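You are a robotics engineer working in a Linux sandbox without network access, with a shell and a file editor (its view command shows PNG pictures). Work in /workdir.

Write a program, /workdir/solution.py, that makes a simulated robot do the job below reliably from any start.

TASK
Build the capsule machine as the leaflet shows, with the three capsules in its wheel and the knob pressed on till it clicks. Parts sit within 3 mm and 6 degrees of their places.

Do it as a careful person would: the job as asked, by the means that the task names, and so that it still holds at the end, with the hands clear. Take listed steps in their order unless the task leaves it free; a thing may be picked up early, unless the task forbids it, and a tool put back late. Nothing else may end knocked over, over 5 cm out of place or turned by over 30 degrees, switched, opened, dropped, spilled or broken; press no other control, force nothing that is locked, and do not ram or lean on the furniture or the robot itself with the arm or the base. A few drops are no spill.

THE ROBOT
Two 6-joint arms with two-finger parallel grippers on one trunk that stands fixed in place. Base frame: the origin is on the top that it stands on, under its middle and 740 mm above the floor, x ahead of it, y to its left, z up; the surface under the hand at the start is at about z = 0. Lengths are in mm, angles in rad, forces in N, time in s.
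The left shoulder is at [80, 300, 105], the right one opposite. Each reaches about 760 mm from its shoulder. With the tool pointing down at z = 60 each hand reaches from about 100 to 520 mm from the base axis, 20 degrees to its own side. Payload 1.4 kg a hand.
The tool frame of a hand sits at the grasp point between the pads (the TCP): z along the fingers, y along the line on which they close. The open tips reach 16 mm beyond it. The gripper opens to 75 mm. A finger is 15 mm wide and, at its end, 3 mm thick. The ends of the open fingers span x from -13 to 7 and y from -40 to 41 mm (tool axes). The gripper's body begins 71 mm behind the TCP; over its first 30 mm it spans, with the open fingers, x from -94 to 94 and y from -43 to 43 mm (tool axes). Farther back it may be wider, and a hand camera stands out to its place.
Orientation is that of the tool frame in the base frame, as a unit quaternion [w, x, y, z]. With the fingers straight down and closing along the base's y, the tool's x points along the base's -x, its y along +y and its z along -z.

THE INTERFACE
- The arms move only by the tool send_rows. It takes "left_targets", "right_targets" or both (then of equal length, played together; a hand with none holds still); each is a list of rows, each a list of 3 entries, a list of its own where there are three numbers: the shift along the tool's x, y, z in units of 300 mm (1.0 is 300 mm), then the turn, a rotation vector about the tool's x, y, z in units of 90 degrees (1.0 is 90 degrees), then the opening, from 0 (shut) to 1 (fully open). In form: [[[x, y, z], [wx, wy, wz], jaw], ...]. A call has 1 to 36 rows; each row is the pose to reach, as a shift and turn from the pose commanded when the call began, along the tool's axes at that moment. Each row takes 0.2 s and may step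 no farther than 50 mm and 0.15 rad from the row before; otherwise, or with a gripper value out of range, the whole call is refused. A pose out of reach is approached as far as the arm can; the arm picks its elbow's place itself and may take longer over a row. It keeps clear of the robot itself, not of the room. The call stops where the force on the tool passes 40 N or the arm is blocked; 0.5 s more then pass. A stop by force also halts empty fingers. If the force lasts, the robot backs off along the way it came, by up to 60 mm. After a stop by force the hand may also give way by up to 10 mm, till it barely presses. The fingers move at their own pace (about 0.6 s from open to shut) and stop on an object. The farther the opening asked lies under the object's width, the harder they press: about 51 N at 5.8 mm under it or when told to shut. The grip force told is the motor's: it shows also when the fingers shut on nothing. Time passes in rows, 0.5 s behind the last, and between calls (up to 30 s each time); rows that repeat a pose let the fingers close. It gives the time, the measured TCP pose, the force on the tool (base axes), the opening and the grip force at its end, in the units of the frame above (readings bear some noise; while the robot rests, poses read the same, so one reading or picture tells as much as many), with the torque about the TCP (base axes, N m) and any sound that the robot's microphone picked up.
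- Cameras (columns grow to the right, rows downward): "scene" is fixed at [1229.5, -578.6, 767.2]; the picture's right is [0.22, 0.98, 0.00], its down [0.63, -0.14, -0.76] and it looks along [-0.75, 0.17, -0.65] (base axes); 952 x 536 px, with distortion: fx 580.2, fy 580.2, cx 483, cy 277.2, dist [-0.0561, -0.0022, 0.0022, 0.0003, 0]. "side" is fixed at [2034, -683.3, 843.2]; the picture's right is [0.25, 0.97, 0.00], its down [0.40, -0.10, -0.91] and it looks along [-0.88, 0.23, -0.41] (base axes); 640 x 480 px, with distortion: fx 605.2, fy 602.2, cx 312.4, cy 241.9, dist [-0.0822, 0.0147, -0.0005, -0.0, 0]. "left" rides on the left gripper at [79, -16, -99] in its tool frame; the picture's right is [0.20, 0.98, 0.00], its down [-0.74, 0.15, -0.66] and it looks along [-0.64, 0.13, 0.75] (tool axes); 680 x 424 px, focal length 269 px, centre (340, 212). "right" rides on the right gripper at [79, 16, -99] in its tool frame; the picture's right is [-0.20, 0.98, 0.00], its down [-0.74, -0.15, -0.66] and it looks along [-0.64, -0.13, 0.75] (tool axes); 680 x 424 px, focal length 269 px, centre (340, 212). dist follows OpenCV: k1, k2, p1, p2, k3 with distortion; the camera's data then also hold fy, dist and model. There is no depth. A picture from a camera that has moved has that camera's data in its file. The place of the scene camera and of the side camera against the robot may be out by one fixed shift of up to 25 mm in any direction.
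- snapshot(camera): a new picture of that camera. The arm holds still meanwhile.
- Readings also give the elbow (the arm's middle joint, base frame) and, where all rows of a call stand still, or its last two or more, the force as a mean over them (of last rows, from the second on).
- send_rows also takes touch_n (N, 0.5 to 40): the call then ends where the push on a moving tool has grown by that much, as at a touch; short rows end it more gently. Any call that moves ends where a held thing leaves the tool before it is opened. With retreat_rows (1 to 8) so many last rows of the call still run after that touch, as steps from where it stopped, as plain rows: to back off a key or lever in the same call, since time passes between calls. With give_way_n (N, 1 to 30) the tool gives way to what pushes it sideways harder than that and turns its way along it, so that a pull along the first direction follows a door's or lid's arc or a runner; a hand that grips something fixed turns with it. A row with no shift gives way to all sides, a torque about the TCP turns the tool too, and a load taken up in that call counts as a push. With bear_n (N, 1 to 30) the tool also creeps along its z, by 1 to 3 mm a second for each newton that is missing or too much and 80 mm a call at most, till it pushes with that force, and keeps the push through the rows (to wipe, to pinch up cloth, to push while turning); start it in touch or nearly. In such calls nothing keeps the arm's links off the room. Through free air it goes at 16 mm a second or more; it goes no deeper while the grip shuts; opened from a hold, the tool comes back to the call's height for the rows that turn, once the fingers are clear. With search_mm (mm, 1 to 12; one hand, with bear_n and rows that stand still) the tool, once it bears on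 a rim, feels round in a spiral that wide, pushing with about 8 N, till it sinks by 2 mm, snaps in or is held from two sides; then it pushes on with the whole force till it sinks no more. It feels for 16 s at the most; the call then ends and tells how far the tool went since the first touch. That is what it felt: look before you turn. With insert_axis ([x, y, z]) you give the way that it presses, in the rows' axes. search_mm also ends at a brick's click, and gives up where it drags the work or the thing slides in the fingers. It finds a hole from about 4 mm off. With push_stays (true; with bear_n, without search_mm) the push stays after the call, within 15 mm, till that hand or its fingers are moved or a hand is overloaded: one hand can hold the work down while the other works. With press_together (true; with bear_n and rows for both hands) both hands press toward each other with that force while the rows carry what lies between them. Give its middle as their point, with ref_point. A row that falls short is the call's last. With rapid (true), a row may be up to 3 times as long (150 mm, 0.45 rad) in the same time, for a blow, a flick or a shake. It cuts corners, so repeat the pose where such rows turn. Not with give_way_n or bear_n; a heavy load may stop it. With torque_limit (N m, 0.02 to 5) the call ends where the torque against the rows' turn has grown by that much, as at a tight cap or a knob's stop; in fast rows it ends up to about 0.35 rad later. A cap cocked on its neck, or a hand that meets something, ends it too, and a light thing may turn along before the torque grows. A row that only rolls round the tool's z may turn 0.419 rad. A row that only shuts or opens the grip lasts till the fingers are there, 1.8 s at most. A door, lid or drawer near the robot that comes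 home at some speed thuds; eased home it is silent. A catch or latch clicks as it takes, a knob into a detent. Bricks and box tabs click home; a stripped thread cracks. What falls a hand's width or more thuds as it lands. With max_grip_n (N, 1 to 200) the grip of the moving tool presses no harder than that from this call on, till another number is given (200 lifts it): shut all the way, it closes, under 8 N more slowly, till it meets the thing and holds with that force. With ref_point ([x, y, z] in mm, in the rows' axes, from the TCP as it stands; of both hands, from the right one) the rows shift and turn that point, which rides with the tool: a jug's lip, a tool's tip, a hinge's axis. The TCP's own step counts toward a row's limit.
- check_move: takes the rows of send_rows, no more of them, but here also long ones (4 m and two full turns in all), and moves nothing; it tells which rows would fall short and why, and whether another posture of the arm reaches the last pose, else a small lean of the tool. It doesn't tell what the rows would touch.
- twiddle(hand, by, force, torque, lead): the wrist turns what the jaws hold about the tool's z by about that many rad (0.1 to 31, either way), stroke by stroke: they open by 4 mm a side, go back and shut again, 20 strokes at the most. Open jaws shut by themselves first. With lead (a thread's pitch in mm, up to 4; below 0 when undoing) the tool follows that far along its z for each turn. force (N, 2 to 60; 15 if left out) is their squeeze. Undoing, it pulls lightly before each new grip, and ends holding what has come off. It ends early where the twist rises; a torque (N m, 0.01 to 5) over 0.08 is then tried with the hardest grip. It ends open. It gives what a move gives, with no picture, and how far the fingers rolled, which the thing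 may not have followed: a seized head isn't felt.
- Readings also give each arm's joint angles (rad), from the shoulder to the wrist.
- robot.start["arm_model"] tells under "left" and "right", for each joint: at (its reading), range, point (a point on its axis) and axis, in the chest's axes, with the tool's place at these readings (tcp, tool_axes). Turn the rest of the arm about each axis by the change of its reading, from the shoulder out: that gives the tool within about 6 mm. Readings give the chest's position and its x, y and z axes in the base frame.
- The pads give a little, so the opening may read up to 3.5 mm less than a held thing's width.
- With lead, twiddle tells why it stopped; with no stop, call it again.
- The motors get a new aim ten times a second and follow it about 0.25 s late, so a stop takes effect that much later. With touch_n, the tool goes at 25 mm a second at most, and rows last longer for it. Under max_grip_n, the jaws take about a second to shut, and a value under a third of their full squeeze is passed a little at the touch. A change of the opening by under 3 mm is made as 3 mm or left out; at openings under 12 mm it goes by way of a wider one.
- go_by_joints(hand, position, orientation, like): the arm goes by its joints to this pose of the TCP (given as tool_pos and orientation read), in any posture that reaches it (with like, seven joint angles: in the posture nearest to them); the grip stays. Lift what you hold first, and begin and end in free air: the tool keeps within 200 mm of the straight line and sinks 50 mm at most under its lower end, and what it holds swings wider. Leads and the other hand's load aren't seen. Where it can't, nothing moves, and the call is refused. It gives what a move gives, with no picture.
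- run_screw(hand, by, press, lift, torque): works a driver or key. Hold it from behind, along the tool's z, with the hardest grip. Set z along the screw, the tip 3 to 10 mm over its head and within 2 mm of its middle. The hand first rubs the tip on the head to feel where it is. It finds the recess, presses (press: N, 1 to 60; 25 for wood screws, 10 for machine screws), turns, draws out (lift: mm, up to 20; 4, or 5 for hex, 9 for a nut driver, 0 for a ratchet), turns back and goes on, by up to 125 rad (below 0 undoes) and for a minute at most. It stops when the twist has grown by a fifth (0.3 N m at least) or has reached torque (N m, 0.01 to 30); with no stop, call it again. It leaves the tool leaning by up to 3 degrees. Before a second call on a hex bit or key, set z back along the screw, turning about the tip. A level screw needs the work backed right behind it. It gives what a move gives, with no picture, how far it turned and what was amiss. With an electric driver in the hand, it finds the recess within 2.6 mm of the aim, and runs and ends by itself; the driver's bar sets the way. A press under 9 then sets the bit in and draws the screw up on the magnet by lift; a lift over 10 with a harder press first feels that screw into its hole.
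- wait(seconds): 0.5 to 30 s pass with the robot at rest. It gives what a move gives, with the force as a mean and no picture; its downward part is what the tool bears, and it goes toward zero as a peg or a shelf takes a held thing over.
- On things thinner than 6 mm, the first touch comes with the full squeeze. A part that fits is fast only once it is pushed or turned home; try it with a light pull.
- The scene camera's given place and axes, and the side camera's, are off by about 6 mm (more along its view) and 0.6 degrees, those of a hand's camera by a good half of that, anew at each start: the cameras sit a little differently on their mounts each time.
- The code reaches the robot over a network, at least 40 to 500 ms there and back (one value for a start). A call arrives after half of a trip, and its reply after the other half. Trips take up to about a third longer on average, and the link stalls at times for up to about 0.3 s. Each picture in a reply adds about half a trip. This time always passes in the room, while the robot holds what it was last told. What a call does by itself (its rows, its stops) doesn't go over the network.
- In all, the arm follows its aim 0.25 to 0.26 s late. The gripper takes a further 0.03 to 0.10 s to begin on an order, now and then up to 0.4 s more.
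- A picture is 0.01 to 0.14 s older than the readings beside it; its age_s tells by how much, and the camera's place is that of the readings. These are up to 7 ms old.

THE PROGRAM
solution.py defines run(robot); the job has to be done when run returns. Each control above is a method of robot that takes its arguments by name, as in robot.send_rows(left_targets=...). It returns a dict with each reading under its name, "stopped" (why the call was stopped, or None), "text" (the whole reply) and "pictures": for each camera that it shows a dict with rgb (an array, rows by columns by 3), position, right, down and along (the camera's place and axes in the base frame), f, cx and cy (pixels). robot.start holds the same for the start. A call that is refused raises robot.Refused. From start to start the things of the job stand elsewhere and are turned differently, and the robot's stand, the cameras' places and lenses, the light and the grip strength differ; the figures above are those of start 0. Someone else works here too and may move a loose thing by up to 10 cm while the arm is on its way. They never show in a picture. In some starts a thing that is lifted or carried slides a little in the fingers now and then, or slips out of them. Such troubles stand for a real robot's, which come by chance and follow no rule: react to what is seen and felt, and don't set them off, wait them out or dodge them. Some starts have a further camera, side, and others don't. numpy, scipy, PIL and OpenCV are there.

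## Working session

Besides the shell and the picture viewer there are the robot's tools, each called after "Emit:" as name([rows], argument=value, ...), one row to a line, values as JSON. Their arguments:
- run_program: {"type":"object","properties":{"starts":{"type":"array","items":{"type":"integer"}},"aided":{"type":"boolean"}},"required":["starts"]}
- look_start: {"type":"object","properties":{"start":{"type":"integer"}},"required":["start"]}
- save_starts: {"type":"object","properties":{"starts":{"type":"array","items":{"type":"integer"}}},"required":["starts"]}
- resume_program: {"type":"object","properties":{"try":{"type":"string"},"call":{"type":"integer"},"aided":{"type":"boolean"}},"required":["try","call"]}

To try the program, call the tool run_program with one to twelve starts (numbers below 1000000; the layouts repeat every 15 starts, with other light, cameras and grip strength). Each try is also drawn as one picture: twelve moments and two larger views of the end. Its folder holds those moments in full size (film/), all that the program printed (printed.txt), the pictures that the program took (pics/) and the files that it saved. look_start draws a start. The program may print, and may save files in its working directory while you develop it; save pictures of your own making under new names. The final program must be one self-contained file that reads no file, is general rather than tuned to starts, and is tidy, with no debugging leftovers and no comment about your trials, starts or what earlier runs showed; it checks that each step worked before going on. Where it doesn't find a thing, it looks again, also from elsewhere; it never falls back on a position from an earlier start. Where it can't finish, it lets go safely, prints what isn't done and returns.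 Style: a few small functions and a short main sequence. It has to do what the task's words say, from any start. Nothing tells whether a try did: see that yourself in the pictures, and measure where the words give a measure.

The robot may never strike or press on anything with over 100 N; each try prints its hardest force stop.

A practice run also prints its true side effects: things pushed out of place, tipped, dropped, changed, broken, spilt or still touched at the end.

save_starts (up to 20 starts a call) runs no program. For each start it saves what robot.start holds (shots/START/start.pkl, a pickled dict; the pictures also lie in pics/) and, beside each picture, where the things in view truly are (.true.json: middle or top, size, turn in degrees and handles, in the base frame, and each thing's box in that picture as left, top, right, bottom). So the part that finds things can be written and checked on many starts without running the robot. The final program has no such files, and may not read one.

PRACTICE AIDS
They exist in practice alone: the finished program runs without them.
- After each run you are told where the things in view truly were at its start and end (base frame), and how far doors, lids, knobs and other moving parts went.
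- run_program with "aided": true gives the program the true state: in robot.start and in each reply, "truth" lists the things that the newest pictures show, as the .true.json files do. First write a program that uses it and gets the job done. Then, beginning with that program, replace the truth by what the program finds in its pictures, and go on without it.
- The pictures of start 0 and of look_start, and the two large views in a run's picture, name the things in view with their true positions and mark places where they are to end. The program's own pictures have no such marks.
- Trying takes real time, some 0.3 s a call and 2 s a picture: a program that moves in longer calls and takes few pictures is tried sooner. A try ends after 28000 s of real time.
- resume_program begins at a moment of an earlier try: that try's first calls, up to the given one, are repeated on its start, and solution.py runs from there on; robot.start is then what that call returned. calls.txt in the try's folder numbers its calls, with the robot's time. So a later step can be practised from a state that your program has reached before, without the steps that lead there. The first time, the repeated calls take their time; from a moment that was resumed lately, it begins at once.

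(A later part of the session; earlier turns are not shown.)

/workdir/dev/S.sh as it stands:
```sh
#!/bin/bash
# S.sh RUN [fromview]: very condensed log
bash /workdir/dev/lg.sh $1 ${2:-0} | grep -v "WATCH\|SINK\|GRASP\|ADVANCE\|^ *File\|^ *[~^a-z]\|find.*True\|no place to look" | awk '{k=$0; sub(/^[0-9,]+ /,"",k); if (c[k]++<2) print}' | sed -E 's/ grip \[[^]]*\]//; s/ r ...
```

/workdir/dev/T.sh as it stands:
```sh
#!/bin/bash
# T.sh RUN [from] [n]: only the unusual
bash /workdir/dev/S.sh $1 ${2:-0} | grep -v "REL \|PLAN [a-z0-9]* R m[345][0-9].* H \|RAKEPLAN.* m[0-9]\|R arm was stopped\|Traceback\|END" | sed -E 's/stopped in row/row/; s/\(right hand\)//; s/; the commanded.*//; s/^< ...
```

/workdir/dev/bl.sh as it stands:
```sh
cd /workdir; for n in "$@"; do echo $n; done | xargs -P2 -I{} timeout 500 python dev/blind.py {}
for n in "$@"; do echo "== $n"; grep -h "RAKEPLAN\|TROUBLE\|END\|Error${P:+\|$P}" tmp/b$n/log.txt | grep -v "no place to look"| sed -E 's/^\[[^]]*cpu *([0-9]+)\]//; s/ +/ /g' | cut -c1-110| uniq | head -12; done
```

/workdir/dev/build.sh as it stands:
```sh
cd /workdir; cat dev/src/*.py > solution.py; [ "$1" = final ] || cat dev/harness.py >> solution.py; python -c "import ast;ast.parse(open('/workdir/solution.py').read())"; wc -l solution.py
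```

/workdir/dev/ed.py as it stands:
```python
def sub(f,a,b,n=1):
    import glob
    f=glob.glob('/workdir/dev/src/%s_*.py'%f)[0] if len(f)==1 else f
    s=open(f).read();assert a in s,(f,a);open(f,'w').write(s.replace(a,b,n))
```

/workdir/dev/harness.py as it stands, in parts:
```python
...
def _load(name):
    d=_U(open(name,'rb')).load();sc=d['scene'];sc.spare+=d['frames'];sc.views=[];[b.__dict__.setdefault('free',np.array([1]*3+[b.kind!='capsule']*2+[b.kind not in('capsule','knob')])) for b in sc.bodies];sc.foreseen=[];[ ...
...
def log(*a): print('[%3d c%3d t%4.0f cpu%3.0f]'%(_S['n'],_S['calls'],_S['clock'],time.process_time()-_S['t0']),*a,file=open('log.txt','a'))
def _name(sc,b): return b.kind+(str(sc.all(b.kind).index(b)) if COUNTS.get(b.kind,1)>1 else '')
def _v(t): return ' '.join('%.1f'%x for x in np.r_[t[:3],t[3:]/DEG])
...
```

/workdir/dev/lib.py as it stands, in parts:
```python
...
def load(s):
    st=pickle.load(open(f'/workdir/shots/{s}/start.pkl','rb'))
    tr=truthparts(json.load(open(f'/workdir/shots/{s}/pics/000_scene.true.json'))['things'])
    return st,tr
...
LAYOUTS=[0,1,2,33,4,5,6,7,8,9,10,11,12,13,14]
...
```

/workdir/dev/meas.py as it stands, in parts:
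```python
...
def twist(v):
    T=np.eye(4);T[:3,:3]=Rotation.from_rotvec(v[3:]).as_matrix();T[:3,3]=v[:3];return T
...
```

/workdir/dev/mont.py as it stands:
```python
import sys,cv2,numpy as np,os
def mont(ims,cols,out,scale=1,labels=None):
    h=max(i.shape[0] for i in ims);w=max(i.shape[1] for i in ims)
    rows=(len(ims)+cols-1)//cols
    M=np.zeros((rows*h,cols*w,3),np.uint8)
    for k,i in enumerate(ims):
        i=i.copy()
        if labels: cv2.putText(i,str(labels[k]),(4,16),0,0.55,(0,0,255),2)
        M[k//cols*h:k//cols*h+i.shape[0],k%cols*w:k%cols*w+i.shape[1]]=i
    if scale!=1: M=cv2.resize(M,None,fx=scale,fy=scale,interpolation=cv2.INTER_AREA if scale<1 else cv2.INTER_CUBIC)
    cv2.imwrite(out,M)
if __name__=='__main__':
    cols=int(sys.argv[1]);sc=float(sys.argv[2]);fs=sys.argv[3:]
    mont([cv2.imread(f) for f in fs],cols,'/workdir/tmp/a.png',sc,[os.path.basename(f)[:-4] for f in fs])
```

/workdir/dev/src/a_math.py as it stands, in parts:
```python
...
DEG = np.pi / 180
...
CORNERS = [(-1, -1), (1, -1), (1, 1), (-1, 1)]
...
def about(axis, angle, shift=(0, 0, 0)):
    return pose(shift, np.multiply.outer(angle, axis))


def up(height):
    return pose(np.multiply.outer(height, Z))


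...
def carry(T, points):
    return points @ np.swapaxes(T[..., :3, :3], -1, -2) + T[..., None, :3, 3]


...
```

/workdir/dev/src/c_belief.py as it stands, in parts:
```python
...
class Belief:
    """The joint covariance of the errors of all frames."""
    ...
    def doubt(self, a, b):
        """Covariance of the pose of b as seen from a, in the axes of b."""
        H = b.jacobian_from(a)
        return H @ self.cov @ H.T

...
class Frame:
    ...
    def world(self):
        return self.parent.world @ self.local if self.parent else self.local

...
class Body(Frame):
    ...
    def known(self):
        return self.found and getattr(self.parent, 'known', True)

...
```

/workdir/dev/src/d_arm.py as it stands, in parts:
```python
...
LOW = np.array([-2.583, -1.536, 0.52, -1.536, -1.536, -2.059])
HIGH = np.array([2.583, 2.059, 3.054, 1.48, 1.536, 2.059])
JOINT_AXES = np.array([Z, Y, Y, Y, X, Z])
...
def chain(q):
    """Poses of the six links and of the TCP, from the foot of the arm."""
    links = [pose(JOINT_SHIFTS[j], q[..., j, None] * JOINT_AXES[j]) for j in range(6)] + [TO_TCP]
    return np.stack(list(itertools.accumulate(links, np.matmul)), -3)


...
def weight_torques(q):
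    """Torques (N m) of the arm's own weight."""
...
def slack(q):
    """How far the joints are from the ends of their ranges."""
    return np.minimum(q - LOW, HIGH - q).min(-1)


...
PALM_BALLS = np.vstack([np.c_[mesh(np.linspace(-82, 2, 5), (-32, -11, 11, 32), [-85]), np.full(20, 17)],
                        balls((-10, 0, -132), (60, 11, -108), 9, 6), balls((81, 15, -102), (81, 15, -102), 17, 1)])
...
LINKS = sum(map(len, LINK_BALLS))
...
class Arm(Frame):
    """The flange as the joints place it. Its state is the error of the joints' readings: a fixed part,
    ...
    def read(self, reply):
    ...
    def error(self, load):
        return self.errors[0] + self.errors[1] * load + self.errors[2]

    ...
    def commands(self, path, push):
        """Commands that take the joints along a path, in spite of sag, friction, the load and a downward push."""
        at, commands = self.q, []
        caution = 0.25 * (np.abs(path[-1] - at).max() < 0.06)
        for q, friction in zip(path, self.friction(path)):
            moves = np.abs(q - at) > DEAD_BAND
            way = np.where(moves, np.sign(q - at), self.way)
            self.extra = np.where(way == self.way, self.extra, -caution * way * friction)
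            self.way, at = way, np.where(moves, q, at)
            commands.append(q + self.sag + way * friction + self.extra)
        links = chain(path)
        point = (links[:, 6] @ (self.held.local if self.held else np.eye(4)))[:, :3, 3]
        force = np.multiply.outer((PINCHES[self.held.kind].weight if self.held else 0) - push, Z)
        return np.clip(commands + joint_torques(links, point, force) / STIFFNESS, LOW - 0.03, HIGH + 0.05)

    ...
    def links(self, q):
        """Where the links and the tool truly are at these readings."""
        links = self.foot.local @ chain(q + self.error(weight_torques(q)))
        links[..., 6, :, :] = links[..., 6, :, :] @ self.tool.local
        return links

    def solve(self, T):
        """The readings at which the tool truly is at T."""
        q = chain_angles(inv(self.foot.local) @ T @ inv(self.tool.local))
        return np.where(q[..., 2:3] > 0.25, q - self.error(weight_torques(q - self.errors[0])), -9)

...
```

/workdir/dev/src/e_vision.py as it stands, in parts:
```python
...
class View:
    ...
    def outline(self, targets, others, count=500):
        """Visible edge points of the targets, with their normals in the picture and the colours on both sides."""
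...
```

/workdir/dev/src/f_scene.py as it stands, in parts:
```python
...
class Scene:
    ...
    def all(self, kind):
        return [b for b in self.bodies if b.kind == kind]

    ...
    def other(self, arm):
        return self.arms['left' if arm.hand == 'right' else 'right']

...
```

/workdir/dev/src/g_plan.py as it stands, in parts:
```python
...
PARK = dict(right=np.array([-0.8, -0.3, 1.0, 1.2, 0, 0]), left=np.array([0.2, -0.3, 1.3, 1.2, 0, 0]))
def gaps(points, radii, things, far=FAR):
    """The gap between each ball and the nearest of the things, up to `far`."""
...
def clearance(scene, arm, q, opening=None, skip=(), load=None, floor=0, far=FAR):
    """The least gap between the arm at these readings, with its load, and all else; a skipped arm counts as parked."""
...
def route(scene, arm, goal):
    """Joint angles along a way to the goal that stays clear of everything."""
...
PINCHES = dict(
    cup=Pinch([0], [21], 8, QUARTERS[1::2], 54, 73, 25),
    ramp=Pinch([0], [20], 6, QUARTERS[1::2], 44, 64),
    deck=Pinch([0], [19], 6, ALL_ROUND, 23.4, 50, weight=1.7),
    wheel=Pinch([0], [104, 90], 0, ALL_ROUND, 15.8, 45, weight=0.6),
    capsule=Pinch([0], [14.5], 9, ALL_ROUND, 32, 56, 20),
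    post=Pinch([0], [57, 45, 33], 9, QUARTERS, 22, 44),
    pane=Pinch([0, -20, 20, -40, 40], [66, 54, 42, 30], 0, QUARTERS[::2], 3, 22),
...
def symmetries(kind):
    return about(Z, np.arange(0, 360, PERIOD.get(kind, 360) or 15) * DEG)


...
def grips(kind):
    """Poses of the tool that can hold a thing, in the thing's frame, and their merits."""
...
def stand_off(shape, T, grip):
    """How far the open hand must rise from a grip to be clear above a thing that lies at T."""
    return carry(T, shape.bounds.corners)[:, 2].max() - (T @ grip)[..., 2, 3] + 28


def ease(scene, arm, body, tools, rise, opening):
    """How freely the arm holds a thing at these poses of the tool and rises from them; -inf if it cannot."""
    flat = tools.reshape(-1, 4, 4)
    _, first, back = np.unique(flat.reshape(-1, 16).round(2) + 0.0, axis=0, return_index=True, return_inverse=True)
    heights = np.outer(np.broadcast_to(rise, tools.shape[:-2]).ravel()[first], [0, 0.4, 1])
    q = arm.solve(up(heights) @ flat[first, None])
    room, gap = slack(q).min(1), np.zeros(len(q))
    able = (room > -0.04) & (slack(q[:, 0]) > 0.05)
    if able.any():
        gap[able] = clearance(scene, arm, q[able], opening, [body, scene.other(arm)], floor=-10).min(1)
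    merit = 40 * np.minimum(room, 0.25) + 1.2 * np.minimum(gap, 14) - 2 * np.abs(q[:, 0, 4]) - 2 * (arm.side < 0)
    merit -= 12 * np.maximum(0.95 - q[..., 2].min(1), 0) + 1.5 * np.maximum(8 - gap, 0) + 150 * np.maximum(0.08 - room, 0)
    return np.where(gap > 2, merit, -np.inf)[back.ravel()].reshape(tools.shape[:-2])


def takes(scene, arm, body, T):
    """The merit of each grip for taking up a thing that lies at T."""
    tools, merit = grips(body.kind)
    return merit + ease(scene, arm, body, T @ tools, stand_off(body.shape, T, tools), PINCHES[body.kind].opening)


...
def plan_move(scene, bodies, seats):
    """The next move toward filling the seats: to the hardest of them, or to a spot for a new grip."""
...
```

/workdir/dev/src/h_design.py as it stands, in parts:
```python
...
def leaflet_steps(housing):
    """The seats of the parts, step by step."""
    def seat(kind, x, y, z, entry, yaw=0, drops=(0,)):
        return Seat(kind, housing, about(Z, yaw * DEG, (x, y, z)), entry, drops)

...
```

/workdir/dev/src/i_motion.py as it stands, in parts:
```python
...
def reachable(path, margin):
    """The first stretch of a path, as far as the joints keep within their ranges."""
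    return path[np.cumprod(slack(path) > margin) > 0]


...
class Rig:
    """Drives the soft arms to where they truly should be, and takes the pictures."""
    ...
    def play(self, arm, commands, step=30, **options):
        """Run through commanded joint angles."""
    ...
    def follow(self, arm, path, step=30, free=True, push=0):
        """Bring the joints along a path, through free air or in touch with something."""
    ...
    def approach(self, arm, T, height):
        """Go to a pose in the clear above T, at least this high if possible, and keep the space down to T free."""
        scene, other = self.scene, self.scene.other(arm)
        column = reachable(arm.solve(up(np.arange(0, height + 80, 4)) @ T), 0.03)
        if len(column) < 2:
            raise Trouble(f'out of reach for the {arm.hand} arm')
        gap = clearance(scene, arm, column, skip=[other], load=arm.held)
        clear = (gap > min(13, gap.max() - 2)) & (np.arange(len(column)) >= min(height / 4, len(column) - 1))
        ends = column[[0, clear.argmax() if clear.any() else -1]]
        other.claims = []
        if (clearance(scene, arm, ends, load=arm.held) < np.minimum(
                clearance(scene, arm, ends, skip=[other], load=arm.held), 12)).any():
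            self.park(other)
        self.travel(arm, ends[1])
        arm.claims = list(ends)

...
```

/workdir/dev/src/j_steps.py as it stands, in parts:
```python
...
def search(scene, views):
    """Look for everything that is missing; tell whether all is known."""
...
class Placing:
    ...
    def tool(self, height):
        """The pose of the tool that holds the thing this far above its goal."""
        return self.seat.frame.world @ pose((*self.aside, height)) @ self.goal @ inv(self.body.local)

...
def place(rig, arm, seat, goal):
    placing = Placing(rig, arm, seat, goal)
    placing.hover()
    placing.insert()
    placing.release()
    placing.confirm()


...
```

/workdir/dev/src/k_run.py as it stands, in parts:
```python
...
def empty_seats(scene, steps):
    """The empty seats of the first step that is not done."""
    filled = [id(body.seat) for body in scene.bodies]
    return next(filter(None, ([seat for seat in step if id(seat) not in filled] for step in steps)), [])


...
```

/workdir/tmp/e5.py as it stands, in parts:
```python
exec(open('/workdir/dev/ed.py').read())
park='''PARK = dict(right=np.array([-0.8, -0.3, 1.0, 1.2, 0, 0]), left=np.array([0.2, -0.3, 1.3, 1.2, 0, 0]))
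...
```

```bash
cd /workdir && cat > tmp/p2.py <<'EOF'
exec(open('/workdir/dev/lib.py').read())
sc=_load('tmp/b9/c0.pkl')['scene'];steps=leaflet_steps(sc.housing);a=sc.arms['right']
print([(_name(sc,b),b.local[:2,3].round()) for b in sc.all('post') if b.seat],a.held and _name(sc,a.held),(a.q/DEG).round(),sc.doubt(a))
p=plan_move(sc,[b for b in sc.all('post') if not b.seat],empty_seats(sc,steps))
T=p.seat.frame.world@p.goal@p.grip;h=p.seat.entry+16
col=reachable(a.solve(up(np.arange(0,h+80,4))@T),.03);g=clearance(sc,a,col,load=a.held);print(len(col),g.round(),(col[-1]/DEG).round())
EOF
python tmp/p2.py
```

```text
[] post1 [73. 24. 60. 83.  8. 34.] 17.507989329461125Traceback (most recent call last):
  File "/workdir/tmp/p2.py", line 4, in <module>
    p=plan_move(sc,[b for b in sc.all('post') if not b.seat],empty_seats(sc,steps))
  File "/workdir/dev/src/g_plan.py", line 229, in plan_move
    second = max((again[a] + put[0]).max() for a, _, put in onward)
  File "/workdir/dev/src/g_plan.py", line 229, in <genexpr>
    second = max((again[a] + put[0]).max() for a, _, put in onward)
                  ~~~~~~~~~^~~~~~~~
ValueError: operands could not be broadcast together with shapes (276,) (46,) 
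```

```bash
cd /workdir && sed -i 's/empty_seats(sc,steps)/steps[5]/' tmp/p2.py && cat >> tmp/p2.py <<'EOF'
print('start gap',clearance(sc,a,a.q,load=a.held),a.tool.world[:3,3].round(),a.held.world[:3,3].round(),(sc.arms['left'].q/DEG).round())
q=col[min(len(col)-1,int(h/4))];L=np.linspace(a.q,q,16);print(clearance(sc,a,L,load=a.held).round(),slack(L).round(2))
C,R=a.outline(None,None,a.held);print(sorted((round(float(gaps(C[4:].astype(np.float32),R[4:],[(x.shape,x.world)]).min())),_name(sc,x)) for x in sc.known() if x is not a.held)[:3])
for k in range(3):
    try: route(sc,a,q);print('ok')
    except Trouble: print('fail')
EOF
python tmp/p2.py
```

```text
[] post1 [73. 24. 60. 83.  8. 34.] 17.507989329461125
7 [-0.  4.  8. 10. 10. 10. 10.] [ -3. -37. 123.  83.  10.  44.]
start gap 40.0 [168.  78. 179.] [170.  80. 137.] [ 11. -17.  74.  69.  -0.  -0.]
[40. 40. 40. 40. 40. 40. 40. 40. 40. 40. 40. 34. 24. 18.  9. 10.] [0.03 0.03 0.03 0.03 0.03 0.03 0.03 0.03 0.03 0.03 0.03 0.04 0.04 0.04 0.04 0.04]
[(40, 'capsule0'), (40, 'capsule1'), (40, 'capsule2')]
fail
fail
fail
```

```bash
cd /workdir && cat > tmp/p3.py <<'EOF'
exec(open('/workdir/dev/lib.py').read())
for r in sorted(glob.glob('runs/02[15]_*')+glob.glob('runs/018*')):
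    fs=glob.glob(r+'/c[0-9]*.pkl')
    if len(fs)<4: continue
    sc=_load(max(fs,key=lambda f:int(f.split('/c')[-1][:-4])))['scene'];a=sc.arms['right'];q=np.array([0,-37,123,83,0,0])*DEG
    e=a.error(weight_torques(q))/DEG;print(r[-7:],e.round(1),'pitch %.1f'%e[1:4].sum(),_v(twist(a.tool.local))[-14:],end=' | ')
print()
for n in LAYOUTS:
    H=[T for k,T in load(n)[1] if k=='housing'][0];c=carry(H,np.array([[a*68,b*68,0] for a,b in CORNERS]))
    print(n,'r%.0f y%.0f'%(norm(H[:2,3]-[60,-300]),twist(H)[5]/DEG),np.sort(norm(c[:,:2]-[60,-300],axis=1))[[0,-1]].round(),end='; ')
EOF
python tmp/p3.py
```

```text
_start6 [ 0.9  0.   0.1 -1.2  2.   0.7] pitch -1.1 .2 1.1 0.6 0.5 | _start1 [-0.5  1.5 -0.1  3.4 -0.9  0.4] pitch 4.7 .4 0.9 0.5 0.2 | start14 [-0.2  0.4  1.2  1.6  0.1  1. ] pitch 3.2 .8 1.0 0.2 0.0 | _start4 [0.6 0.3 0.4 2.2 1.1 2.2] pitch 2.9 .3 0.8 0.6 0.4 | _start7 [0.1 0.1 1.  1.1 0.2 2.3] pitch 2.2 .6 1.1 0.8 0.7 | start30 [-2.7  0.5 -0.3  5.2 -2.4 -1. ] pitch 5.4 2 1.2 1.3 -0.2 | start31 [ 0.5  0.7 -0.5  3.8 -0.9  0.9] pitch 4.0 .3 1.2 0.2 0.2 | start34 [0.6 0.6 0.2 2.2 1.1 1.6] pitch 3.0 .6 0.6 0.9 0.4 | start37 [0.1 0.2 0.8 1.2 0.2 1.9] pitch 2.2 .2 0.9 0.2 1.0 | start42 [ 0.   0.3  0.5  2.  -0.4 -0.4] pitch 2.8 6 0.9 -0.0 0.1 | start43 [ 1.2 -0.3 -0.4 -2.2  1.3  1.3] pitch -2.9 .6 0.9 0.6 0.1 | start44 [ 0.4  0.2  0.4  2.6 -0.   1. ] pitch 3.2 1 0.8 0.4 -0.0 | 
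0 r304 y128 [209. 399.]; 1 r316 y-48 [221. 412.]; 2 r305 y133 [210. 401.]; 33 r311 y131 [217. 406.]; 4 r325 y136 [229. 421.]; 5 r329 y129 [236. 423.]; 6 r332 y140 [236. 428.]; 7 r306 y141 [209. 402.]; 8 r241 y130 [163. 329.]; 9 r226 y133 [130. 323.]; 10 r299 y136 [203. 396.]; 11 r411 y-44 [318. 505.]; 12 r241 y129 [145. 337.]; 13 r338 y125 [249. 430.]; 14 r298 y146 [204. 393.]; 
```

```bash
cd /workdir && python - <<'EOF'
import numpy as np,glob,pickle
P=np.vstack([np.loadtxt(f,ndmin=2) for f in glob.glob('runs/02*/plays.txt')])
k=np.argsort(-P[:,24])[:400:40];print(np.c_[P[k,24],P[k,18]].round(1).tolist())
st=pickle.load(open('/workdir/shots/0/start.pkl','rb'));print(str(st['arm_model']['right'])[:0],[v['range'] for v in st['arm_model']['right'].values() if isinstance(v,dict) and 'range' in v])
EOF
cat > tmp/p2.py <<'EOF'
exec(open('/workdir/dev/lib.py').read())
sc=_load('tmp/b9/c0.pkl')['scene'];steps=leaflet_steps(sc.housing);a=sc.arms['right'];b=a.held
PINCHES['post']=PINCHES['post']._replace(zs=[57,45,33,21,12]);tools,gm=grips('post')
s=steps[5][0]
for s in steps[5]:
  if norm((s.frame.world@s.place)[:2,3]-[60,-300])<150:
    T=s.frame.world@s.place@symmetries('post')[:,None]@tools;T=T.reshape(-1,4,4);q=a.solve(up([0,14,36])@T[:,None]);room=slack(q).min(1)
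    ok=np.nonzero(room>-.04)[0];g=clearance(sc,a,q[ok],30,[b,sc.other(a)],floor=-10).min(1);print(len(ok))
    for k in [k for k in np.argsort(-room[ok]) if g[k]>2][:8]:
        i=ok[k];t=tools[i%len(tools)];print('gap %.0f room %.2f z%.0f tilt %.0f'%(g[k],room[i],t[2,3],np.arccos(-t[2,2])/DEG),(q[i,2]/DEG).round())
EOF
python tmp/p2.py
```

```text
[[87.7, 76.3], [85.7, 76.3], [83.5, 83.4], [83.1, 81.2], [82.6, 82.9], [82.0, 81.1], [81.4, 79.7], [80.9, 81.9], [80.3, 80.1], [79.9, 77.2]]
 []
76
gap 4 room 0.06 z20 tilt 32 [ 18. -45. 130.  81.  28.  62.]
gap 4 room 0.06 z20 tilt 32 [ 18. -45. 130.  81.  28.  62.]
gap 4 room 0.06 z20 tilt 32 [ 18. -45. 130.  81.  28.  62.]
gap 4 room 0.06 z20 tilt 32 [ 18. -45. 130.  81.  28.  62.]
gap 11 room 0.05 z29 tilt 24 [  7. -41. 125.  82.  18.  52.]
gap 11 room 0.05 z29 tilt 24 [  7. -41. 125.  82.  18.  52.]
gap 11 room 0.05 z29 tilt 24 [  7. -41. 125.  82.  18.  52.]
gap 11 room 0.05 z29 tilt 24 [  7. -41. 125.  82.  18.  52.]
```

```bash
cd /workdir && python - <<'EOF'
exec(open('/workdir/dev/ed.py').read())
sub('g',"(room > -0.04) & (slack(q[:, 0]) > 0.05)","(room > 0.02) & (slack(q[:, 0]) > 0.05)")
sub('g',"150 * np.maximum(0.08 - room, 0)","150 * np.maximum(0.1 - room, 0)")
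sub('g',"T @ tools, stand_off(body.shape, T, tools),","T @ tools, stand_off(body.shape, T, tools) - 10,")
sub('g',"[57, 45, 33], 9","[57, 45, 33, 21], 9")
sub('d',"3.054, 1.48,","3.054, 1.5,")
sub('d',"LOW - 0.03, HIGH + 0.05","LOW - 0.03, HIGH + 0.035")
sub('i',"4)) @ T), 0.03)","4)) @ T), 0.01)")
EOF
E=1 bash dev/bl.sh 5 9 12 8 2>&1 | grep -v "RAKEPLAN.*merit" | tr '\n' ' '; E=2 bash dev/bl.sh 5 9 12 8 1 33 2>&1 | grep -v "RAKEPLAN.*merit" | tr '\n' ' '; bash dev/build.sh
```

```text
== 5  TROUBLE no clear way for the right arm  END [] == 9  END [] == 12  END [] == 8  END [] == 5  TROUBLE no clear way for the right arm  END [] == 9  TROUBLE no clear way for the right arm  END [] == 12  END [] == 8  END [] == 1  END [] == 33  END [] 2044 solution.py
```

Emit:
run_program(starts=[62,63,65,66,68,69,70,71], aided=true)

```text
start 62: the program ran to its end; ended at 1693 s after 935 calls; force stops 0; side effects: none; picture: runs/026_start62/film.png
truly, at the start (base frame, mm): machine housing middle [386.0, -255.0, 54.0], turned 133.0 degrees; capsule ramp middle [307.0, -19.0, 20.0], turned 142.0 degrees; catch cup middle [273.0, 64.0, 14.0], turned -92.0 degrees; deck plate middle [492.0, -480.0, 14.0], turned 49.0 degrees; dosing wheel middle [685.0, -668.0, 59.0], turned 43.0 degrees; prize capsule middle [700.0, -503.0, 15.0], turned 178.0 degrees; prize capsule middle [764.0, -571.0, 15.0], turned -140.0 degrees; prize capsule middle [764.0, -398.0, 15.0], turned -149.0 degrees; grooved post middle [203.0, 6.0, 47.0], turned 119.0 degrees; window pane middle [279.0, -95.0, 52.0], turned 135.0 degrees; grooved post middle [74.0, -118.0, 47.0], turned 147.0 degrees; window pane middle [244.0, -131.0, 52.0], turned 135.0 degrees; grooved post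 middle [151.0, -27.0, 47.0], turned 127.0 degrees; window pane middle [209.0, -166.0, 52.0], turned 135.0 degrees; grooved post middle [33.0, -181.0, 47.0], turned 124.0 degrees; window pane middle [173.0, -202.0, 52.0], turned 135.0 degrees
truly, at the end (base frame, mm): machine housing middle [386.0, -255.0, 54.0], turned 133.0 degrees; capsule ramp middle [396.0, -245.0, 30.0], turned 133.0 degrees; catch cup middle [443.0, -204.0, 20.0], turned 133.0 degrees; deck plate middle [364.0, -276.0, 86.0], turned 133.0 degrees; dosing wheel middle [364.0, -276.0, 139.0], turned 43.0 degrees; prize capsule middle [339.0, -251.0, 95.0], turned 174.0 degrees; prize capsule middle [381.0, -309.0, 95.0], turned 68.0 degrees; prize capsule middle [338.0, -301.0, 95.0], turned -134.0 degrees; grooved post middle [360.0, -372.0, 127.0], turned 43.0 degrees; window pane middle [279.0, -95.0, 52.0], turned 135.0 degrees; grooved post middle [460.0, -280.0, 127.0], turned 133.0 degrees; window pane middle [244.0, -131.0, 52.0], turned 135.0 degrees; grooved post middle [268.0, -272.0, 127.0], turned 133.0 degrees; window pane middle [209.0, -166.0, 52.0], turned 135.0 degrees; grooved post middle [33.0, -181.0, 47.0], turned 125.0 degrees; window pane middle [173.0, -202.0, 52.0], turned 135.0 degrees
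Stopped: the right arm is held up
Not in place: post, pane, pane, pane, pane, lid, knob

start 63: the program ran to its end; ended at 1972 s after 1082 calls; force stops 0; side effects: none; picture: runs/026_start63/film.png
truly, at the start (base frame, mm): machine housing middle [392.0, -249.0, 54.0], turned 131.0 degrees; capsule ramp middle [201.0, -396.0, 20.0], turned -25.0 degrees; catch cup middle [267.0, 68.0, 14.0], turned 171.0 degrees; deck plate middle [494.0, -481.0, 14.0], turned 125.0 degrees; dosing wheel middle [645.0, -617.0, 59.0], turned -131.0 degrees; prize capsule middle [662.0, -468.0, 15.0], turned -121.0 degrees; prize capsule middle [717.0, -545.0, 15.0], turned 108.0 degrees; prize capsule middle [543.0, -647.0, 15.0], turned -126.0 degrees; grooved post middle [278.0, -28.0, 47.0], turned 98.0 degrees; window pane middle [265.0, -109.0, 52.0], turned 127.0 degrees; grooved post middle [138.0, 47.0, 47.0], turned 165.0 degrees; window pane middle [225.0, -139.0, 52.0], turned 127.0 degrees; grooved post middle [62.0, -93.0, 47.0], turned 157.0 degrees; window pane middle [185.0, -169.0, 52.0], turned 127.0 degrees; grooved post middle [-17.0, -104.0, 47.0], turned 165.0 degrees; window pane middle [145.0, -199.0, 52.0], turned 127.0 degrees
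truly, at the end (base frame, mm): machine housing middle [419.0, -195.0, 54.0], turned 131.0 degrees; capsule ramp middle [430.0, -185.0, 30.0], turned 130.0 degrees; catch cup middle [478.0, -145.0, 20.0], turned 131.0 degrees; deck plate middle [396.0, -214.0, 86.0], turned 130.0 degrees; dosing wheel middle [396.0, -214.0, 139.0], turned -48.0 degrees; prize capsule middle [363.0, -229.0, 95.0], turned -36.0 degrees; prize capsule middle [415.0, -238.0, 96.0], turned 132.0 degrees; prize capsule middle [365.0, -195.0, 96.0], turned -68.0 degrees; grooved post middle [300.0, -207.0, 127.0], turned 130.0 degrees; window pane middle [448.0, -170.0, 122.0], turned 131.0 degrees; grooved post middle [389.0, -310.0, 127.0], turned 130.0 degrees; window pane middle [351.0, -163.0, 122.0], turned -139.0 degrees; grooved post middle [403.0, -118.0, 127.0], turned 40.0 degrees; window pane middle [345.0, -259.0, 122.0], turned -49.0 degrees; grooved post middle [492.0, -221.0, 127.0], turned 132.0 degrees; window pane middle [440.0, -267.0, 122.0], turned 41.0 degrees
Stopped: no grip brings the pane to its place
Not in place: pane, lid, knob

start 65: the program ran to its end; ended at 1845 s after 1349 calls; force stops 0; side effects: none; picture: runs/026_start65/film.png
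truly, at the start (base frame, mm): machine housing middle [410.0, -244.0, 54.0], turned 129.0 degrees; capsule ramp middle [188.0, 103.0, 20.0], turned -45.0 degrees; catch cup middle [318.0, 1.0, 14.0], turned 124.0 degrees; deck plate middle [517.0, -451.0, 14.0], turned 147.0 degrees; dosing wheel middle [701.0, -627.0, 59.0], turned 106.0 degrees; prize capsule middle [690.0, -461.0, 15.0], turned 32.0 degrees; prize capsule middle [754.0, -491.0, 15.0], turned -168.0 degrees; prize capsule middle [549.0, -613.0, 15.0], turned -13.0 degrees; grooved post middle [149.0, -33.0, 47.0], turned 96.0 degrees; window pane middle [237.0, -106.0, 52.0], turned 137.0 degrees; grooved post middle [124.0, 11.0, 47.0], turned 167.0 degrees; window pane middle [203.0, -142.0, 52.0], turned 137.0 degrees; grooved post middle [51.0, -117.0, 47.0], turned 119.0 degrees; window pane middle [169.0, -179.0, 52.0], turned 137.0 degrees; grooved post middle [79.0, -81.0, 47.0], turned 136.0 degrees; window pane middle [134.0, -215.0, 52.0], turned 137.0 degrees
truly, at the end (base frame, mm): machine housing middle [410.0, -244.0, 54.0], turned 129.0 degrees; capsule ramp middle [421.0, -236.0, 30.0], turned 129.0 degrees; catch cup middle [469.0, -196.0, 20.0], turned 129.0 degrees; deck plate middle [386.0, -264.0, 86.0], turned 129.0 degrees; dosing wheel middle [386.0, -264.0, 139.0], turned 129.0 degrees; prize capsule middle [360.0, -286.0, 95.0], turned 75.0 degrees; prize capsule middle [409.0, -288.0, 95.0], turned 159.0 degrees; prize capsule middle [365.0, -239.0, 95.0], turned 1.0 degrees; grooved post middle [482.0, -273.0, 127.0], turned 40.0 degrees; window pane middle [440.0, -220.0, 122.0], turned 129.0 degrees; grooved post middle [291.0, -254.0, 127.0], turned 129.0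 degrees; window pane middle [429.0, -316.0, 122.0], turned -141.0 degrees; grooved post middle [396.0, -168.0, 127.0], turned 42.0 degrees; window pane middle [333.0, -306.0, 122.0], turned 129.0 degrees; grooved post middle [377.0, -359.0, 127.0], turned 41.0 degrees; window pane middle [343.0, -211.0, 122.0], turned -142.0 degrees
The capsule machine is built.

start 66: the program ran to its end; ended at 1443 s after 1079 calls; force stops 0; side effects: none; picture: runs/026_start66/film.png
truly, at the start (base frame, mm): machine housing middle [408.0, -230.0, 54.0], turned 140.0 degrees; capsule ramp middle [340.0, -41.0, 20.0], turned 151.0 degrees; catch cup middle [207.0, 82.0, 14.0], turned -138.0 degrees; deck plate middle [502.0, -441.0, 14.0], turned 133.0 degrees; dosing wheel middle [648.0, -659.0, 59.0], turned -91.0 degrees; prize capsule middle [729.0, -432.0, 15.0], turned 101.0 degrees; prize capsule middle [463.0, -568.0, 15.0], turned -141.0 degrees; prize capsule middle [549.0, -587.0, 15.0], turned -113.0 degrees; grooved post middle [261.0, -22.0, 47.0], turned 143.0 degrees; window pane middle [253.0, -92.0, 52.0], turned 140.0 degrees; grooved post middle [90.0, 13.0, 47.0], turned 133.0 degrees; window pane middle [221.0, -130.0, 52.0], turned 140.0 degrees; grooved post middle [35.0, -149.0, 47.0], turned 141.0 degrees; window pane middle [188.0, -169.0, 52.0], turned 140.0 degrees; grooved post middle [135.0, 46.0, 47.0], turned 120.0 degrees; window pane middle [156.0, -207.0, 52.0], turned 140.0 degrees
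truly, at the end (base frame, mm): machine housing middle [408.0, -230.0, 54.0], turned 140.0 degrees; capsule ramp middle [417.0, -220.0, 30.0], turned 139.0 degrees; catch cup middle [458.0, -172.0, 20.0], turned 140.0 degrees; deck plate middle [389.0, -253.0, 86.0], turned 139.0 degrees; dosing wheel middle [389.0, -254.0, 139.0], turned -39.0 degrees; prize capsule middle [370.0, -279.0, 95.0], turned 110.0 degrees; prize capsule middle [414.0, -275.0, 95.0], turned -127.0 degrees; prize capsule middle [364.0, -232.0, 95.0], turned -112.0 degrees; grooved post middle [293.0, -261.0, 127.0], turned 139.0 degrees; window pane middle [433.0, -202.0, 122.0], turned 140.0 degrees; grooved post middle [396.0, -349.0, 127.0], turned -40.0 degrees; window pane middle [440.0, -298.0, 122.0], turned -130.0 degrees; grooved post middle [484.0, -246.0, 127.0], turned 48.0 degrees; window pane middle [345.0, -306.0, 122.0], turned 140.0 degrees; grooved post middle [381.0, -157.0, 127.0], turned 50.0 degrees; window pane middle [337.0, -210.0, 122.0], turned -130.0 degrees
The capsule machine is built.

start 68: the program ran to its end; ended at 1139 s after 699 calls; force stops 0; side effects: none; picture: runs/026_start68/film.png
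truly, at the start (base frame, mm): machine housing middle [304.0, -184.0, 54.0], turned 130.0 degrees; capsule ramp middle [424.0, -63.0, 20.0], turned 73.0 degrees; catch cup middle [367.0, 3.0, 14.0], turned -55.0 degrees; deck plate middle [418.0, -381.0, 14.0], turned -29.0 degrees; dosing wheel middle [553.0, -608.0, 59.0], turned 102.0 degrees; prize capsule middle [660.0, -389.0, 15.0], turned -113.0 degrees; prize capsule middle [480.0, -514.0, 15.0], turned -63.0 degrees; prize capsule middle [713.0, -475.0, 15.0], turned -101.0 degrees; grooved post middle [119.0, 96.0, 47.0], turned 163.0 degrees; window pane middle [207.0, -22.0, 52.0], turned 136.0 degrees; grooved post middle [204.0, 111.0, 47.0], turned 146.0 degrees; window pane middle [173.0, -58.0, 52.0], turned 136.0 degrees; grooved post middle [12.0, -147.0, 47.0], turned 172.0 degrees; window pane middle [138.0, -94.0, 52.0], turned 136.0 degrees; grooved post middle [-46.0, -71.0, 47.0], turned 141.0 degrees; window pane middle [103.0, -130.0, 52.0], turned 136.0 degrees
truly, at the end (base frame, mm): machine housing middle [304.0, -184.0, 54.0], turned 130.0 degrees; capsule ramp middle [315.0, -175.0, 30.0], turned 130.0 degrees; catch cup middle [363.0, -135.0, 20.0], turned 130.0 degrees; deck plate middle [281.0, -204.0, 86.0], turned 130.0 degrees; dosing wheel middle [282.0, -204.0, 139.0], turned 129.0 degrees; prize capsule middle [255.0, -224.0, 95.0], turned -86.0 degrees; prize capsule middle [257.0, -178.0, 95.0], turned -67.0 degrees; prize capsule middle [303.0, -229.0, 95.0], turned -53.0 degrees; grooved post middle [377.0, -212.0, 127.0], turned 130.0 degrees; window pane middle [207.0, -22.0, 52.0], turned 136.0 degrees; grooved post middle [273.0, -299.0, 127.0], turned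 130.0 degrees; window pane middle [173.0, -58.0, 52.0], turned 136.0 degrees; grooved post middle [185.0, -194.0, 127.0], turned 130.0 degrees; window pane middle [138.0, -94.0, 52.0], turned 136.0 degrees; grooved post middle [-46.0, -71.0, 47.0], turned 141.0 degrees; window pane middle [103.0, -130.0, 52.0], turned 136.0 degrees
Stopped: the right arm is held up
Not in place: post, pane, pane, pane, pane, lid, knob

start 69: the program ran to its end; ended at 1452 s after 782 calls; force stops 0; side effects: caps post is still touched; picture: runs/026_start69/film.png
truly, at the start (base frame, mm): machine housing middle [308.0, -291.0, 54.0], turned 133.0 degrees; capsule ramp middle [329.0, 29.0, 20.0], turned 14.0 degrees; catch cup middle [455.0, -191.0, 14.0], turned -124.0 degrees; deck plate middle [456.0, -400.0, 14.0], turned 137.0 degrees; dosing wheel middle [666.0, -578.0, 59.0], turned 111.0 degrees; prize capsule middle [650.0, -411.0, 15.0], turned 9.0 degrees; prize capsule middle [727.0, -478.0, 15.0], turned -17.0 degrees; prize capsule middle [758.0, -414.0, 15.0], turned -176.0 degrees; grooved post middle [130.0, -20.0, 47.0], turned 104.0 degrees; window pane middle [263.0, -73.0, 52.0], turned 130.0 degrees; grooved post middle [170.0, 80.0, 47.0], turned 129.0 degrees; window pane middle [224.0, -105.0, 52.0], turned 130.0 degrees; grooved post middle [17.0, -81.0, 47.0], turned 162.0 degrees; window pane middle [186.0, -137.0, 52.0], turned 130.0 degrees; grooved post middle [99.0, 34.0, 47.0], turned 136.0 degrees; window pane middle [148.0, -169.0, 52.0], turned 130.0 degrees
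truly, at the end (base frame, mm): machine housing middle [308.0, -291.0, 54.0], turned 133.0 degrees; capsule ramp middle [318.0, -281.0, 30.0], turned 134.0 degrees; catch cup middle [363.0, -238.0, 20.0], turned 134.0 degrees; deck plate middle [286.0, -313.0, 86.0], turned 133.0 degrees; dosing wheel middle [286.0, -313.0, 139.0], turned 134.0 degrees; prize capsule middle [270.0, -283.0, 96.0], turned -21.0 degrees; prize capsule middle [261.0, -337.0, 95.0], turned -14.0 degrees; prize capsule middle [308.0, -337.0, 95.0], turned 161.0 degrees; grooved post middle [382.0, -315.0, 127.0], turned -47.0 degrees; window pane middle [263.0, -73.0, 52.0], turned 130.0 degrees; grooved post middle [190.0, -309.0, 127.0], turned 44.0 degrees; window pane middle [224.0, -105.0, 52.0], turned 130.0 degrees; grooved post middle [283.0, -409.0, 128.0], turned 44.0 degrees; window pane middle [186.0, -137.0, 52.0], turned 130.0 degrees; grooved post middle [289.0, -216.0, 127.0], turned 43.0 degrees; window pane middle [148.0, -169.0, 52.0], turned 130.0 degrees
Stopped: no clear way for the right arm
The right hand is not clear: no clear way for the right arm
Not in place: pane, pane, pane, pane, lid, knob

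start 70: the program ran to its end; ended at 2255 s after 194 calls; force stops 0; side effects: none; picture: runs/026_start70/film.png
truly, at the start (base frame, mm): machine housing middle [380.0, -266.0, 54.0], turned 136.0 degrees; capsule ramp middle [227.0, 90.0, 20.0], turned 6.0 degrees; catch cup middle [467.0, -111.0, 14.0], turned -34.0 degrees; deck plate middle [444.0, -470.0, 14.0], turned 126.0 degrees; dosing wheel middle [614.0, -581.0, 59.0], turned -132.0 degrees; prize capsule middle [545.0, -192.0, 15.0], turned -142.0 degrees; prize capsule middle [759.0, -545.0, 15.0], turned -54.0 degrees; prize capsule middle [715.0, -504.0, 15.0], turned -163.0 degrees; grooved post middle [170.0, 4.0, 47.0], turned 121.0 degrees; window pane middle [282.0, -55.0, 52.0], turned 136.0 degrees; grooved post middle [87.0, 10.0, 47.0], turned 160.0 degrees; window pane middle [247.0, -91.0, 52.0], turned 136.0 degrees; grooved post middle [51.0, -98.0, 47.0], turned 127.0 degrees; window pane middle [212.0, -127.0, 52.0], turned 136.0 degrees; grooved post middle [77.0, -147.0, 47.0], turned 147.0 degrees; window pane middle [177.0, -163.0, 52.0], turned 136.0 degrees
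truly, at the end (base frame, mm): machine housing middle [380.0, -266.0, 54.0], turned 136.0 degrees; capsule ramp middle [227.0, 90.0, 20.0], turned 6.0 degrees; catch cup middle [467.0, -111.0, 14.0], turned -34.0 degrees; deck plate middle [444.0, -470.0, 14.0], turned 126.0 degrees; dosing wheel middle [614.0, -581.0, 59.0], turned -132.0 degrees; prize capsule middle [545.0, -192.0, 15.0], turned -142.0 degrees; prize capsule middle [759.0, -545.0, 15.0], turned -54.0 degrees; prize capsule middle [715.0, -504.0, 15.0], turned -163.0 degrees; grooved post middle [170.0, 4.0, 47.0], turned 121.0 degrees; window pane middle [282.0, -55.0, 52.0], turned 136.0 degrees; grooved post middle [87.0, 10.0, 47.0], turned 160.0 degrees; window pane middle [247.0, -91.0, 52.0], turned 136.0 degrees; grooved post middle [51.0, -98.0, 47.0], turned 127.0 degrees; window pane middle [212.0, -127.0, 52.0], turned 136.0 degrees; grooved post middle [77.0, -147.0, 47.0], turned 147.0 degrees; window pane middle [177.0, -163.0, 52.0], turned 136.0 degrees
Stopped: not found: deck, wheel, leaflet, ramp, capsule, capsule, post, post, post, post
Not in place: cup, ramp, deck, wheel, capsule, capsule, capsule, post, post, post, post, pane, pane, pane, pane, lid, knob

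start 71: the program ran to its end; ended at 2232 s after 1762 calls; force stops 0; side effects: none; picture: runs/026_start71/film.png
truly, at the start (base frame, mm): machine housing middle [439.0, -226.0, 54.0], turned -44.0 degrees; capsule ramp middle [279.0, -384.0, 20.0], turned 3.0 degrees; catch cup middle [265.0, 90.0, 14.0], turned -14.0 degrees; deck plate middle [506.0, -433.0, 14.0], turned 141.0 degrees; dosing wheel middle [729.0, -448.0, 59.0], turned 39.0 degrees; prize capsule middle [816.0, -386.0, 15.0], turned 8.0 degrees; prize capsule middle [617.0, -561.0, 15.0], turned 172.0 degrees; prize capsule middle [529.0, -591.0, 15.0], turned -89.0 degrees; grooved post middle [147.0, -46.0, 47.0], turned 125.0 degrees; window pane middle [294.0, -70.0, 52.0], turned 144.0 degrees; grooved post middle [194.0, 109.0, 47.0], turned 140.0 degrees; window pane middle [265.0, -111.0, 52.0], turned 144.0 degrees; grooved post middle [33.0, -183.0, 47.0], turned 120.0 degrees; window pane middle [235.0, -151.0, 52.0], turned 144.0 degrees; grooved post middle [137.0, 13.0, 47.0], turned 172.0 degrees; window pane middle [206.0, -192.0, 52.0], turned 144.0 degrees
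truly, at the end (base frame, mm): machine housing middle [439.0, -226.0, 54.0], turned -44.0 degrees; capsule ramp middle [429.0, -237.0, 30.0], turned -44.0 degrees; catch cup middle [386.0, -282.0, 20.0], turned -44.0 degrees; deck plate middle [460.0, -205.0, 86.0], turned -44.0 degrees; dosing wheel middle [460.0, -205.0, 139.0], turned 48.0 degrees; prize capsule middle [492.0, -438.0, 15.0], turned -18.0 degrees; prize capsule middle [481.0, -181.0, 95.0], turned -123.0 degrees; prize capsule middle [435.0, -181.0, 95.0], turned -83.0 degrees; grooved post middle [147.0, -46.0, 47.0], turned 125.0 degrees; window pane middle [294.0, -70.0, 52.0], turned 144.0 degrees; grooved post middle [194.0, 109.0, 47.0], turned 140.0 degrees; window pane middle [265.0, -111.0, 52.0], turned 144.0 degrees; grooved post middle [33.0, -183.0, 47.0], turned 120.0 degrees; window pane middle [235.0, -151.0, 52.0], turned 144.0 degrees; grooved post middle [137.0, 13.0, 47.0], turned 172.0 degrees; window pane middle [206.0, -192.0, 52.0], turned 144.0 degrees
Not in place: capsule, post, post, post, post, pane, pane, pane, pane, lid, knob
```

```bash
cd /workdir && for s in 62 68; do echo == $s; bash dev/T.sh 026_start$s 0 9 | cut -c1-190; done; grep -B3 -m2 "TROUBLE the right arm is held" runs/026_start62/log.txt | cut -c1-230 | sed -E 's/ t *[0-9]+ cpu *[0-9]+//' | head -5
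```

```text
== 62
1,2 find H False 
1,2 find deck False 
1,2 find H False 
1,2 find deck False 
9,18 find post2 False 
11,22 PLAN cup R m35 tilt 16 to table 202 114 0 0 0 60
40,135 PLAN ramp R m25 tilt 8 to table 202 114 0 0 0 150
66,234 ! deck has moved
121,428 PLAN capsule0 R m28 tilt 16 to H -34 0 120 0 0 165
== 68
10,27 PLAN cup R m35 tilt 8 to table 327 -8.4 0 0 0 -120
76,268 PLAN wheel R m43 tilt 88 to table 384 -449 0 0 0 0
177,623 said ["right hand out of reach, approached as far as the arm can: row 11 (row 11: the arm wo
177,625 ! R arm is held up
178,638 said ["right hand out of reach, approached as far as the arm can: row 14 (row 14: the arm wo
178,640 ! R arm is held up
179,652 said ["right hand out of reach, approached as far as the arm can: row 13 (row 13: the arm wo
180,666 said ["right hand out of reach, approached as far as the arm can: row 15 (row 15: the arm wo
181,680 said ["right hand out of reach, approached as far as the arm can: row 16 (row 16: the arm wo
[211 c768]    fit v211 knob None q0.00 n0 s0.0 | 0.0 -0.0 0.0 0.0 -0.0 -0.0
[211 c768]    fit v211 post3 True q0.79 n166 s1.1 | 0.7 1.6 0.7 0.3 -0.1 -0.1
[211 c769]    said ["right hand out of reach, approached as far as the arm can: row 1 (row 1: the arm would meet the robot's body; short by 5.0 mm and 0.017 rad)"]
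[211 c771] TROUBLE the right arm is held up
--
```

```bash
cd /workdir && grep -h "would meet" runs/026_start6[28]/log.txt | sed -E 's/ t *[0-9]+ cpu *[0-9]+//; s/said.*\(row/ (row/' | cut -c1-110 | sed -n '1,3p;8,11p'; cat > tmp/p4.py <<'EOF'
exec(open('/workdir/dev/lib.py').read())
import re
def row(run,call,col=21):
    P=np.loadtxt('/workdir/runs/%s/plays.txt'%run);return P[P[:,0]<=call][-1]
a=Arm(Belief(),'right');print(a.foot.local[:3,3])
for run in ['026_start62','026_start68']:
    P=np.loadtxt('/workdir/runs/%s/plays.txt'%run)
    for c in [int(re.search(r'c *(\d+)',l)[1]) for l in open('runs/%s/log.txt'%run) if 'would meet' in l][:4]:
        r=P[P[:,0]>=c][0];q=r[15:21]*DEG;C,R=a.outline(a.links(q),44);d=norm(C[:,:2],axis=1)-R;k=d.argmin();e=norm(C[LINKS:,:2]-[60,-300],axis=1)-R[LINKS:]
        print(run[-2:],c,(q/DEG).round(),'tcp',a.links(q)[6][:3,3].round(),'mast %.0f'%d[k],k,C[k].round(),'base %.0f'%e.min(),C[LINKS+e.argmin()].round())
print(LINKS,len(PALM_BALLS))
EOF
python tmp/p4.py; grep "PLAN post3\| move r" runs/026_start68/log.txt | grep -A3 "PLAN post3" | head -4 | cut -c1-150
```

```text
[210 c758]     (row 4: the arm would meet the robot's body; short by 10.0 mm and 0.0 rad)"]
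[210 c760]     (row 1: the arm would meet the robot's body; short by 4.0 mm and 0.0 rad)"]
[210 c762]     (row 2: the arm would meet the robot's body; short by 11.0 mm and 0.0 rad)"]
[214 c793]     (row 2: the arm would meet the robot's body; short by 10.0 mm and 0.017 rad)"]
[214 c795]     (row 2: the arm would meet the robot's body; short by 10.0 mm and 0.017 rad)"]
[214 c797]     (row 2: the arm would meet the robot's body; short by 10.0 mm and 0.017 rad)"]
[214 c799]     (row 2: the arm would meet the robot's body; short by 11.0 mm and 0.017 rad)"]
[  60. -300.  105.]
62 758 [105. -38. 139.  71.  17.  67.] tcp [  38. -176.   80.] mast 68 16 [   7. -103.  263.] base 68 [  34. -219.  160.]
62 760 [105. -38. 139.  71.  17.  67.] tcp [  38. -175.   80.] mast 68 16 [   8. -102.  263.] base 68 [  34. -219.  160.]
62 762 [105. -38. 139.  71.  17.  67.] tcp [  38. -174.   80.] mast 68 16 [   7. -102.  263.] base 69 [  34. -219.  159.]
62 764 [105. -38. 139.  70.  17.  67.] tcp [  37. -172.   80.] mast 67 16 [   7. -102.  264.] base 70 [  33. -217.  159.]
68 623 [123. -19. 109.  70.  17.  58.] tcp [-58. -91. 181.] mast 53 23 [-36. -60. 293.] base 166 [ -37. -145.  252.]
68 638 [123. -18. 109.  73.  25.  61.] tcp [-37. -88. 173.] mast 48 23 [-28. -59. 288.] base 164 [ -29. -143.  245.]
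68 652 [121. -20. 109.  70.  18.  56.] tcp [-49. -85. 185.] mast 46 23 [-27. -57. 298.] base 166 [ -29. -140.  254.]
68 666 [119. -22. 109.  65.  15.  55.] tcp [-56. -75. 192.] mast 42 23 [-27. -52. 305.] base 173 [ -30. -133.  256.]
21 27
[177 c618 t 924 cpu 93] PLAN post3 right merit 49 tilt 24 grip [-0. -4. 65.] to housing 68.0 -68.0 80.0 0.0 0.0 180.0
[177 c626 t 942 cpu 94]    move r 30 to [-57. -96. 205.] miss [ 0.5  0.6 -0.3] [-0.2 -0.2  0.3 -0.3  0.  -0. ] F [ 1. -1. -3.] open 44.2
[177 c630 t 957 cpu 94]    move r 561 to [ 247. -491.  464.] miss [-0.2  0.3  1.1] [ 0.1 -0.1  0.  -0.2  0.1 -0.1] F [ 1. -0. -0.] open 44.2
[178 c633 t 965 cpu 95] PLAN post3 right merit 49 tilt 24 grip [-0. -4. 65.] to housing 68.0 -68.0 80.0 0.0 0.0 180.0
```

```bash
cd /workdir && cat > dev/hooks.py <<'EOF'
def dev_run(robot):
    rig=Rig(robot);sc=rig.scene;out=[];R=np.random.default_rng(1)
    for arm in sc.arms.values(): rig.follow(arm, np.linspace(arm.q, np.r_[arm.q[0], -0.45, 1, 1.3, arm.q[4:]], 30))
    def go(arm,q): rig.play(arm,np.linspace(arm.command,q,30))
    for arm in sc.arms.values(): go(arm,PARK[arm.hand])
    def probe(arm,centre,rad,n,zmax=330):
        k=0
        while k<n:
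            p=np.r_[centre+R.uniform(-rad,rad,2),R.uniform(20,zmax)]
            T=about(Z,R.uniform(0,7),p)@about(Y,np.pi-abs(R.normal(0,.6)))@about(Z,R.uniform(0,7));q=arm.solve(T)
            if slack(q)<.05: continue
            k+=1;path=np.linspace(arm.command,q,60)[np.r_[3:29:3,33:60]]
            mv=twist(inv(chain(arm.command)[6])@chain(path)[:,6])/np.repeat([300,np.pi/2],3)
            try: t=robot.check_move(**{arm.hand+'_targets':[[m[:3].tolist(),m[3:].tolist(),.6] for m in mv]})['text']
            except robot.Refused as e: t='REF '+str(e)
            out.append((arm.hand,path,sc.other(arm).command,t))
        pickle.dump(out,open('probe.pkl','wb'))
    r,l=sc.arms['right'],sc.arms['left']
    for q in ([.6,-.3,1.6,1.2,0,0],[1.2,-.8,2.3,1.2,0,0]):
        go(r,np.array(q));probe(r,np.array([0,-40]),110,150);probe(r,np.array([60,-300]),130,80,200)
    go(r,PARK['right']);go(l,np.array([.6,-.3,1.6,1.2,0,0])*[-1,1,1,1,1,1])
    probe(l,np.array([0,40]),110,60);probe(l,np.array([110,-220]),90,100)
EOF
grep -n "side = \|self.side" dev/src/d_arm.py | head -3; sed -n 76,93p dev/src/d_arm.py
```

```text
86:        self.hand, self.side = hand, 1 if hand == 'right' else -1
87:        self.home = pose((60, -300 * self.side, 105))
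99:        angles, s = reply[self.hand + '_joint angles'], self.side
def hand_balls(opening, side):
    finger = FINGER_BALLS + [0, opening / 2, 0, 0]
    return np.vstack([PALM_BALLS * [1, side, 1, 1], finger, finger * [1, -1, 1, 1]])


class Arm(Frame):
    """The flange as the joints place it. Its state is the error of the joints' readings: a fixed part,
    a part that grows with the load, and a part that changes as the joints move."""

    def __init__(self, belief, hand):
        self.hand, self.side = hand, 1 if hand == 'right' else -1
        self.home = pose((60, -300 * self.side, 105))
        self.foot = Frame(belief, None, self.home, spread([7, 7, 3], 0.5))
        super().__init__(belief, self.foot, sigma=JOINT_DOUBT.ravel())
        self.tool = Frame(belief, self, sigma=spread(3, 1))
        self.eye = Frame(belief, self.tool)
        self.fingers = [Body(belief, 'finger', shape) for shape in FINGERS]
        self.errors, self.q, self.held = np.zeros((3, 6)), np.zeros(6), None
```

```bash
cd /workdir && bash dev/build.sh
```

```text
2044 solution.py
```

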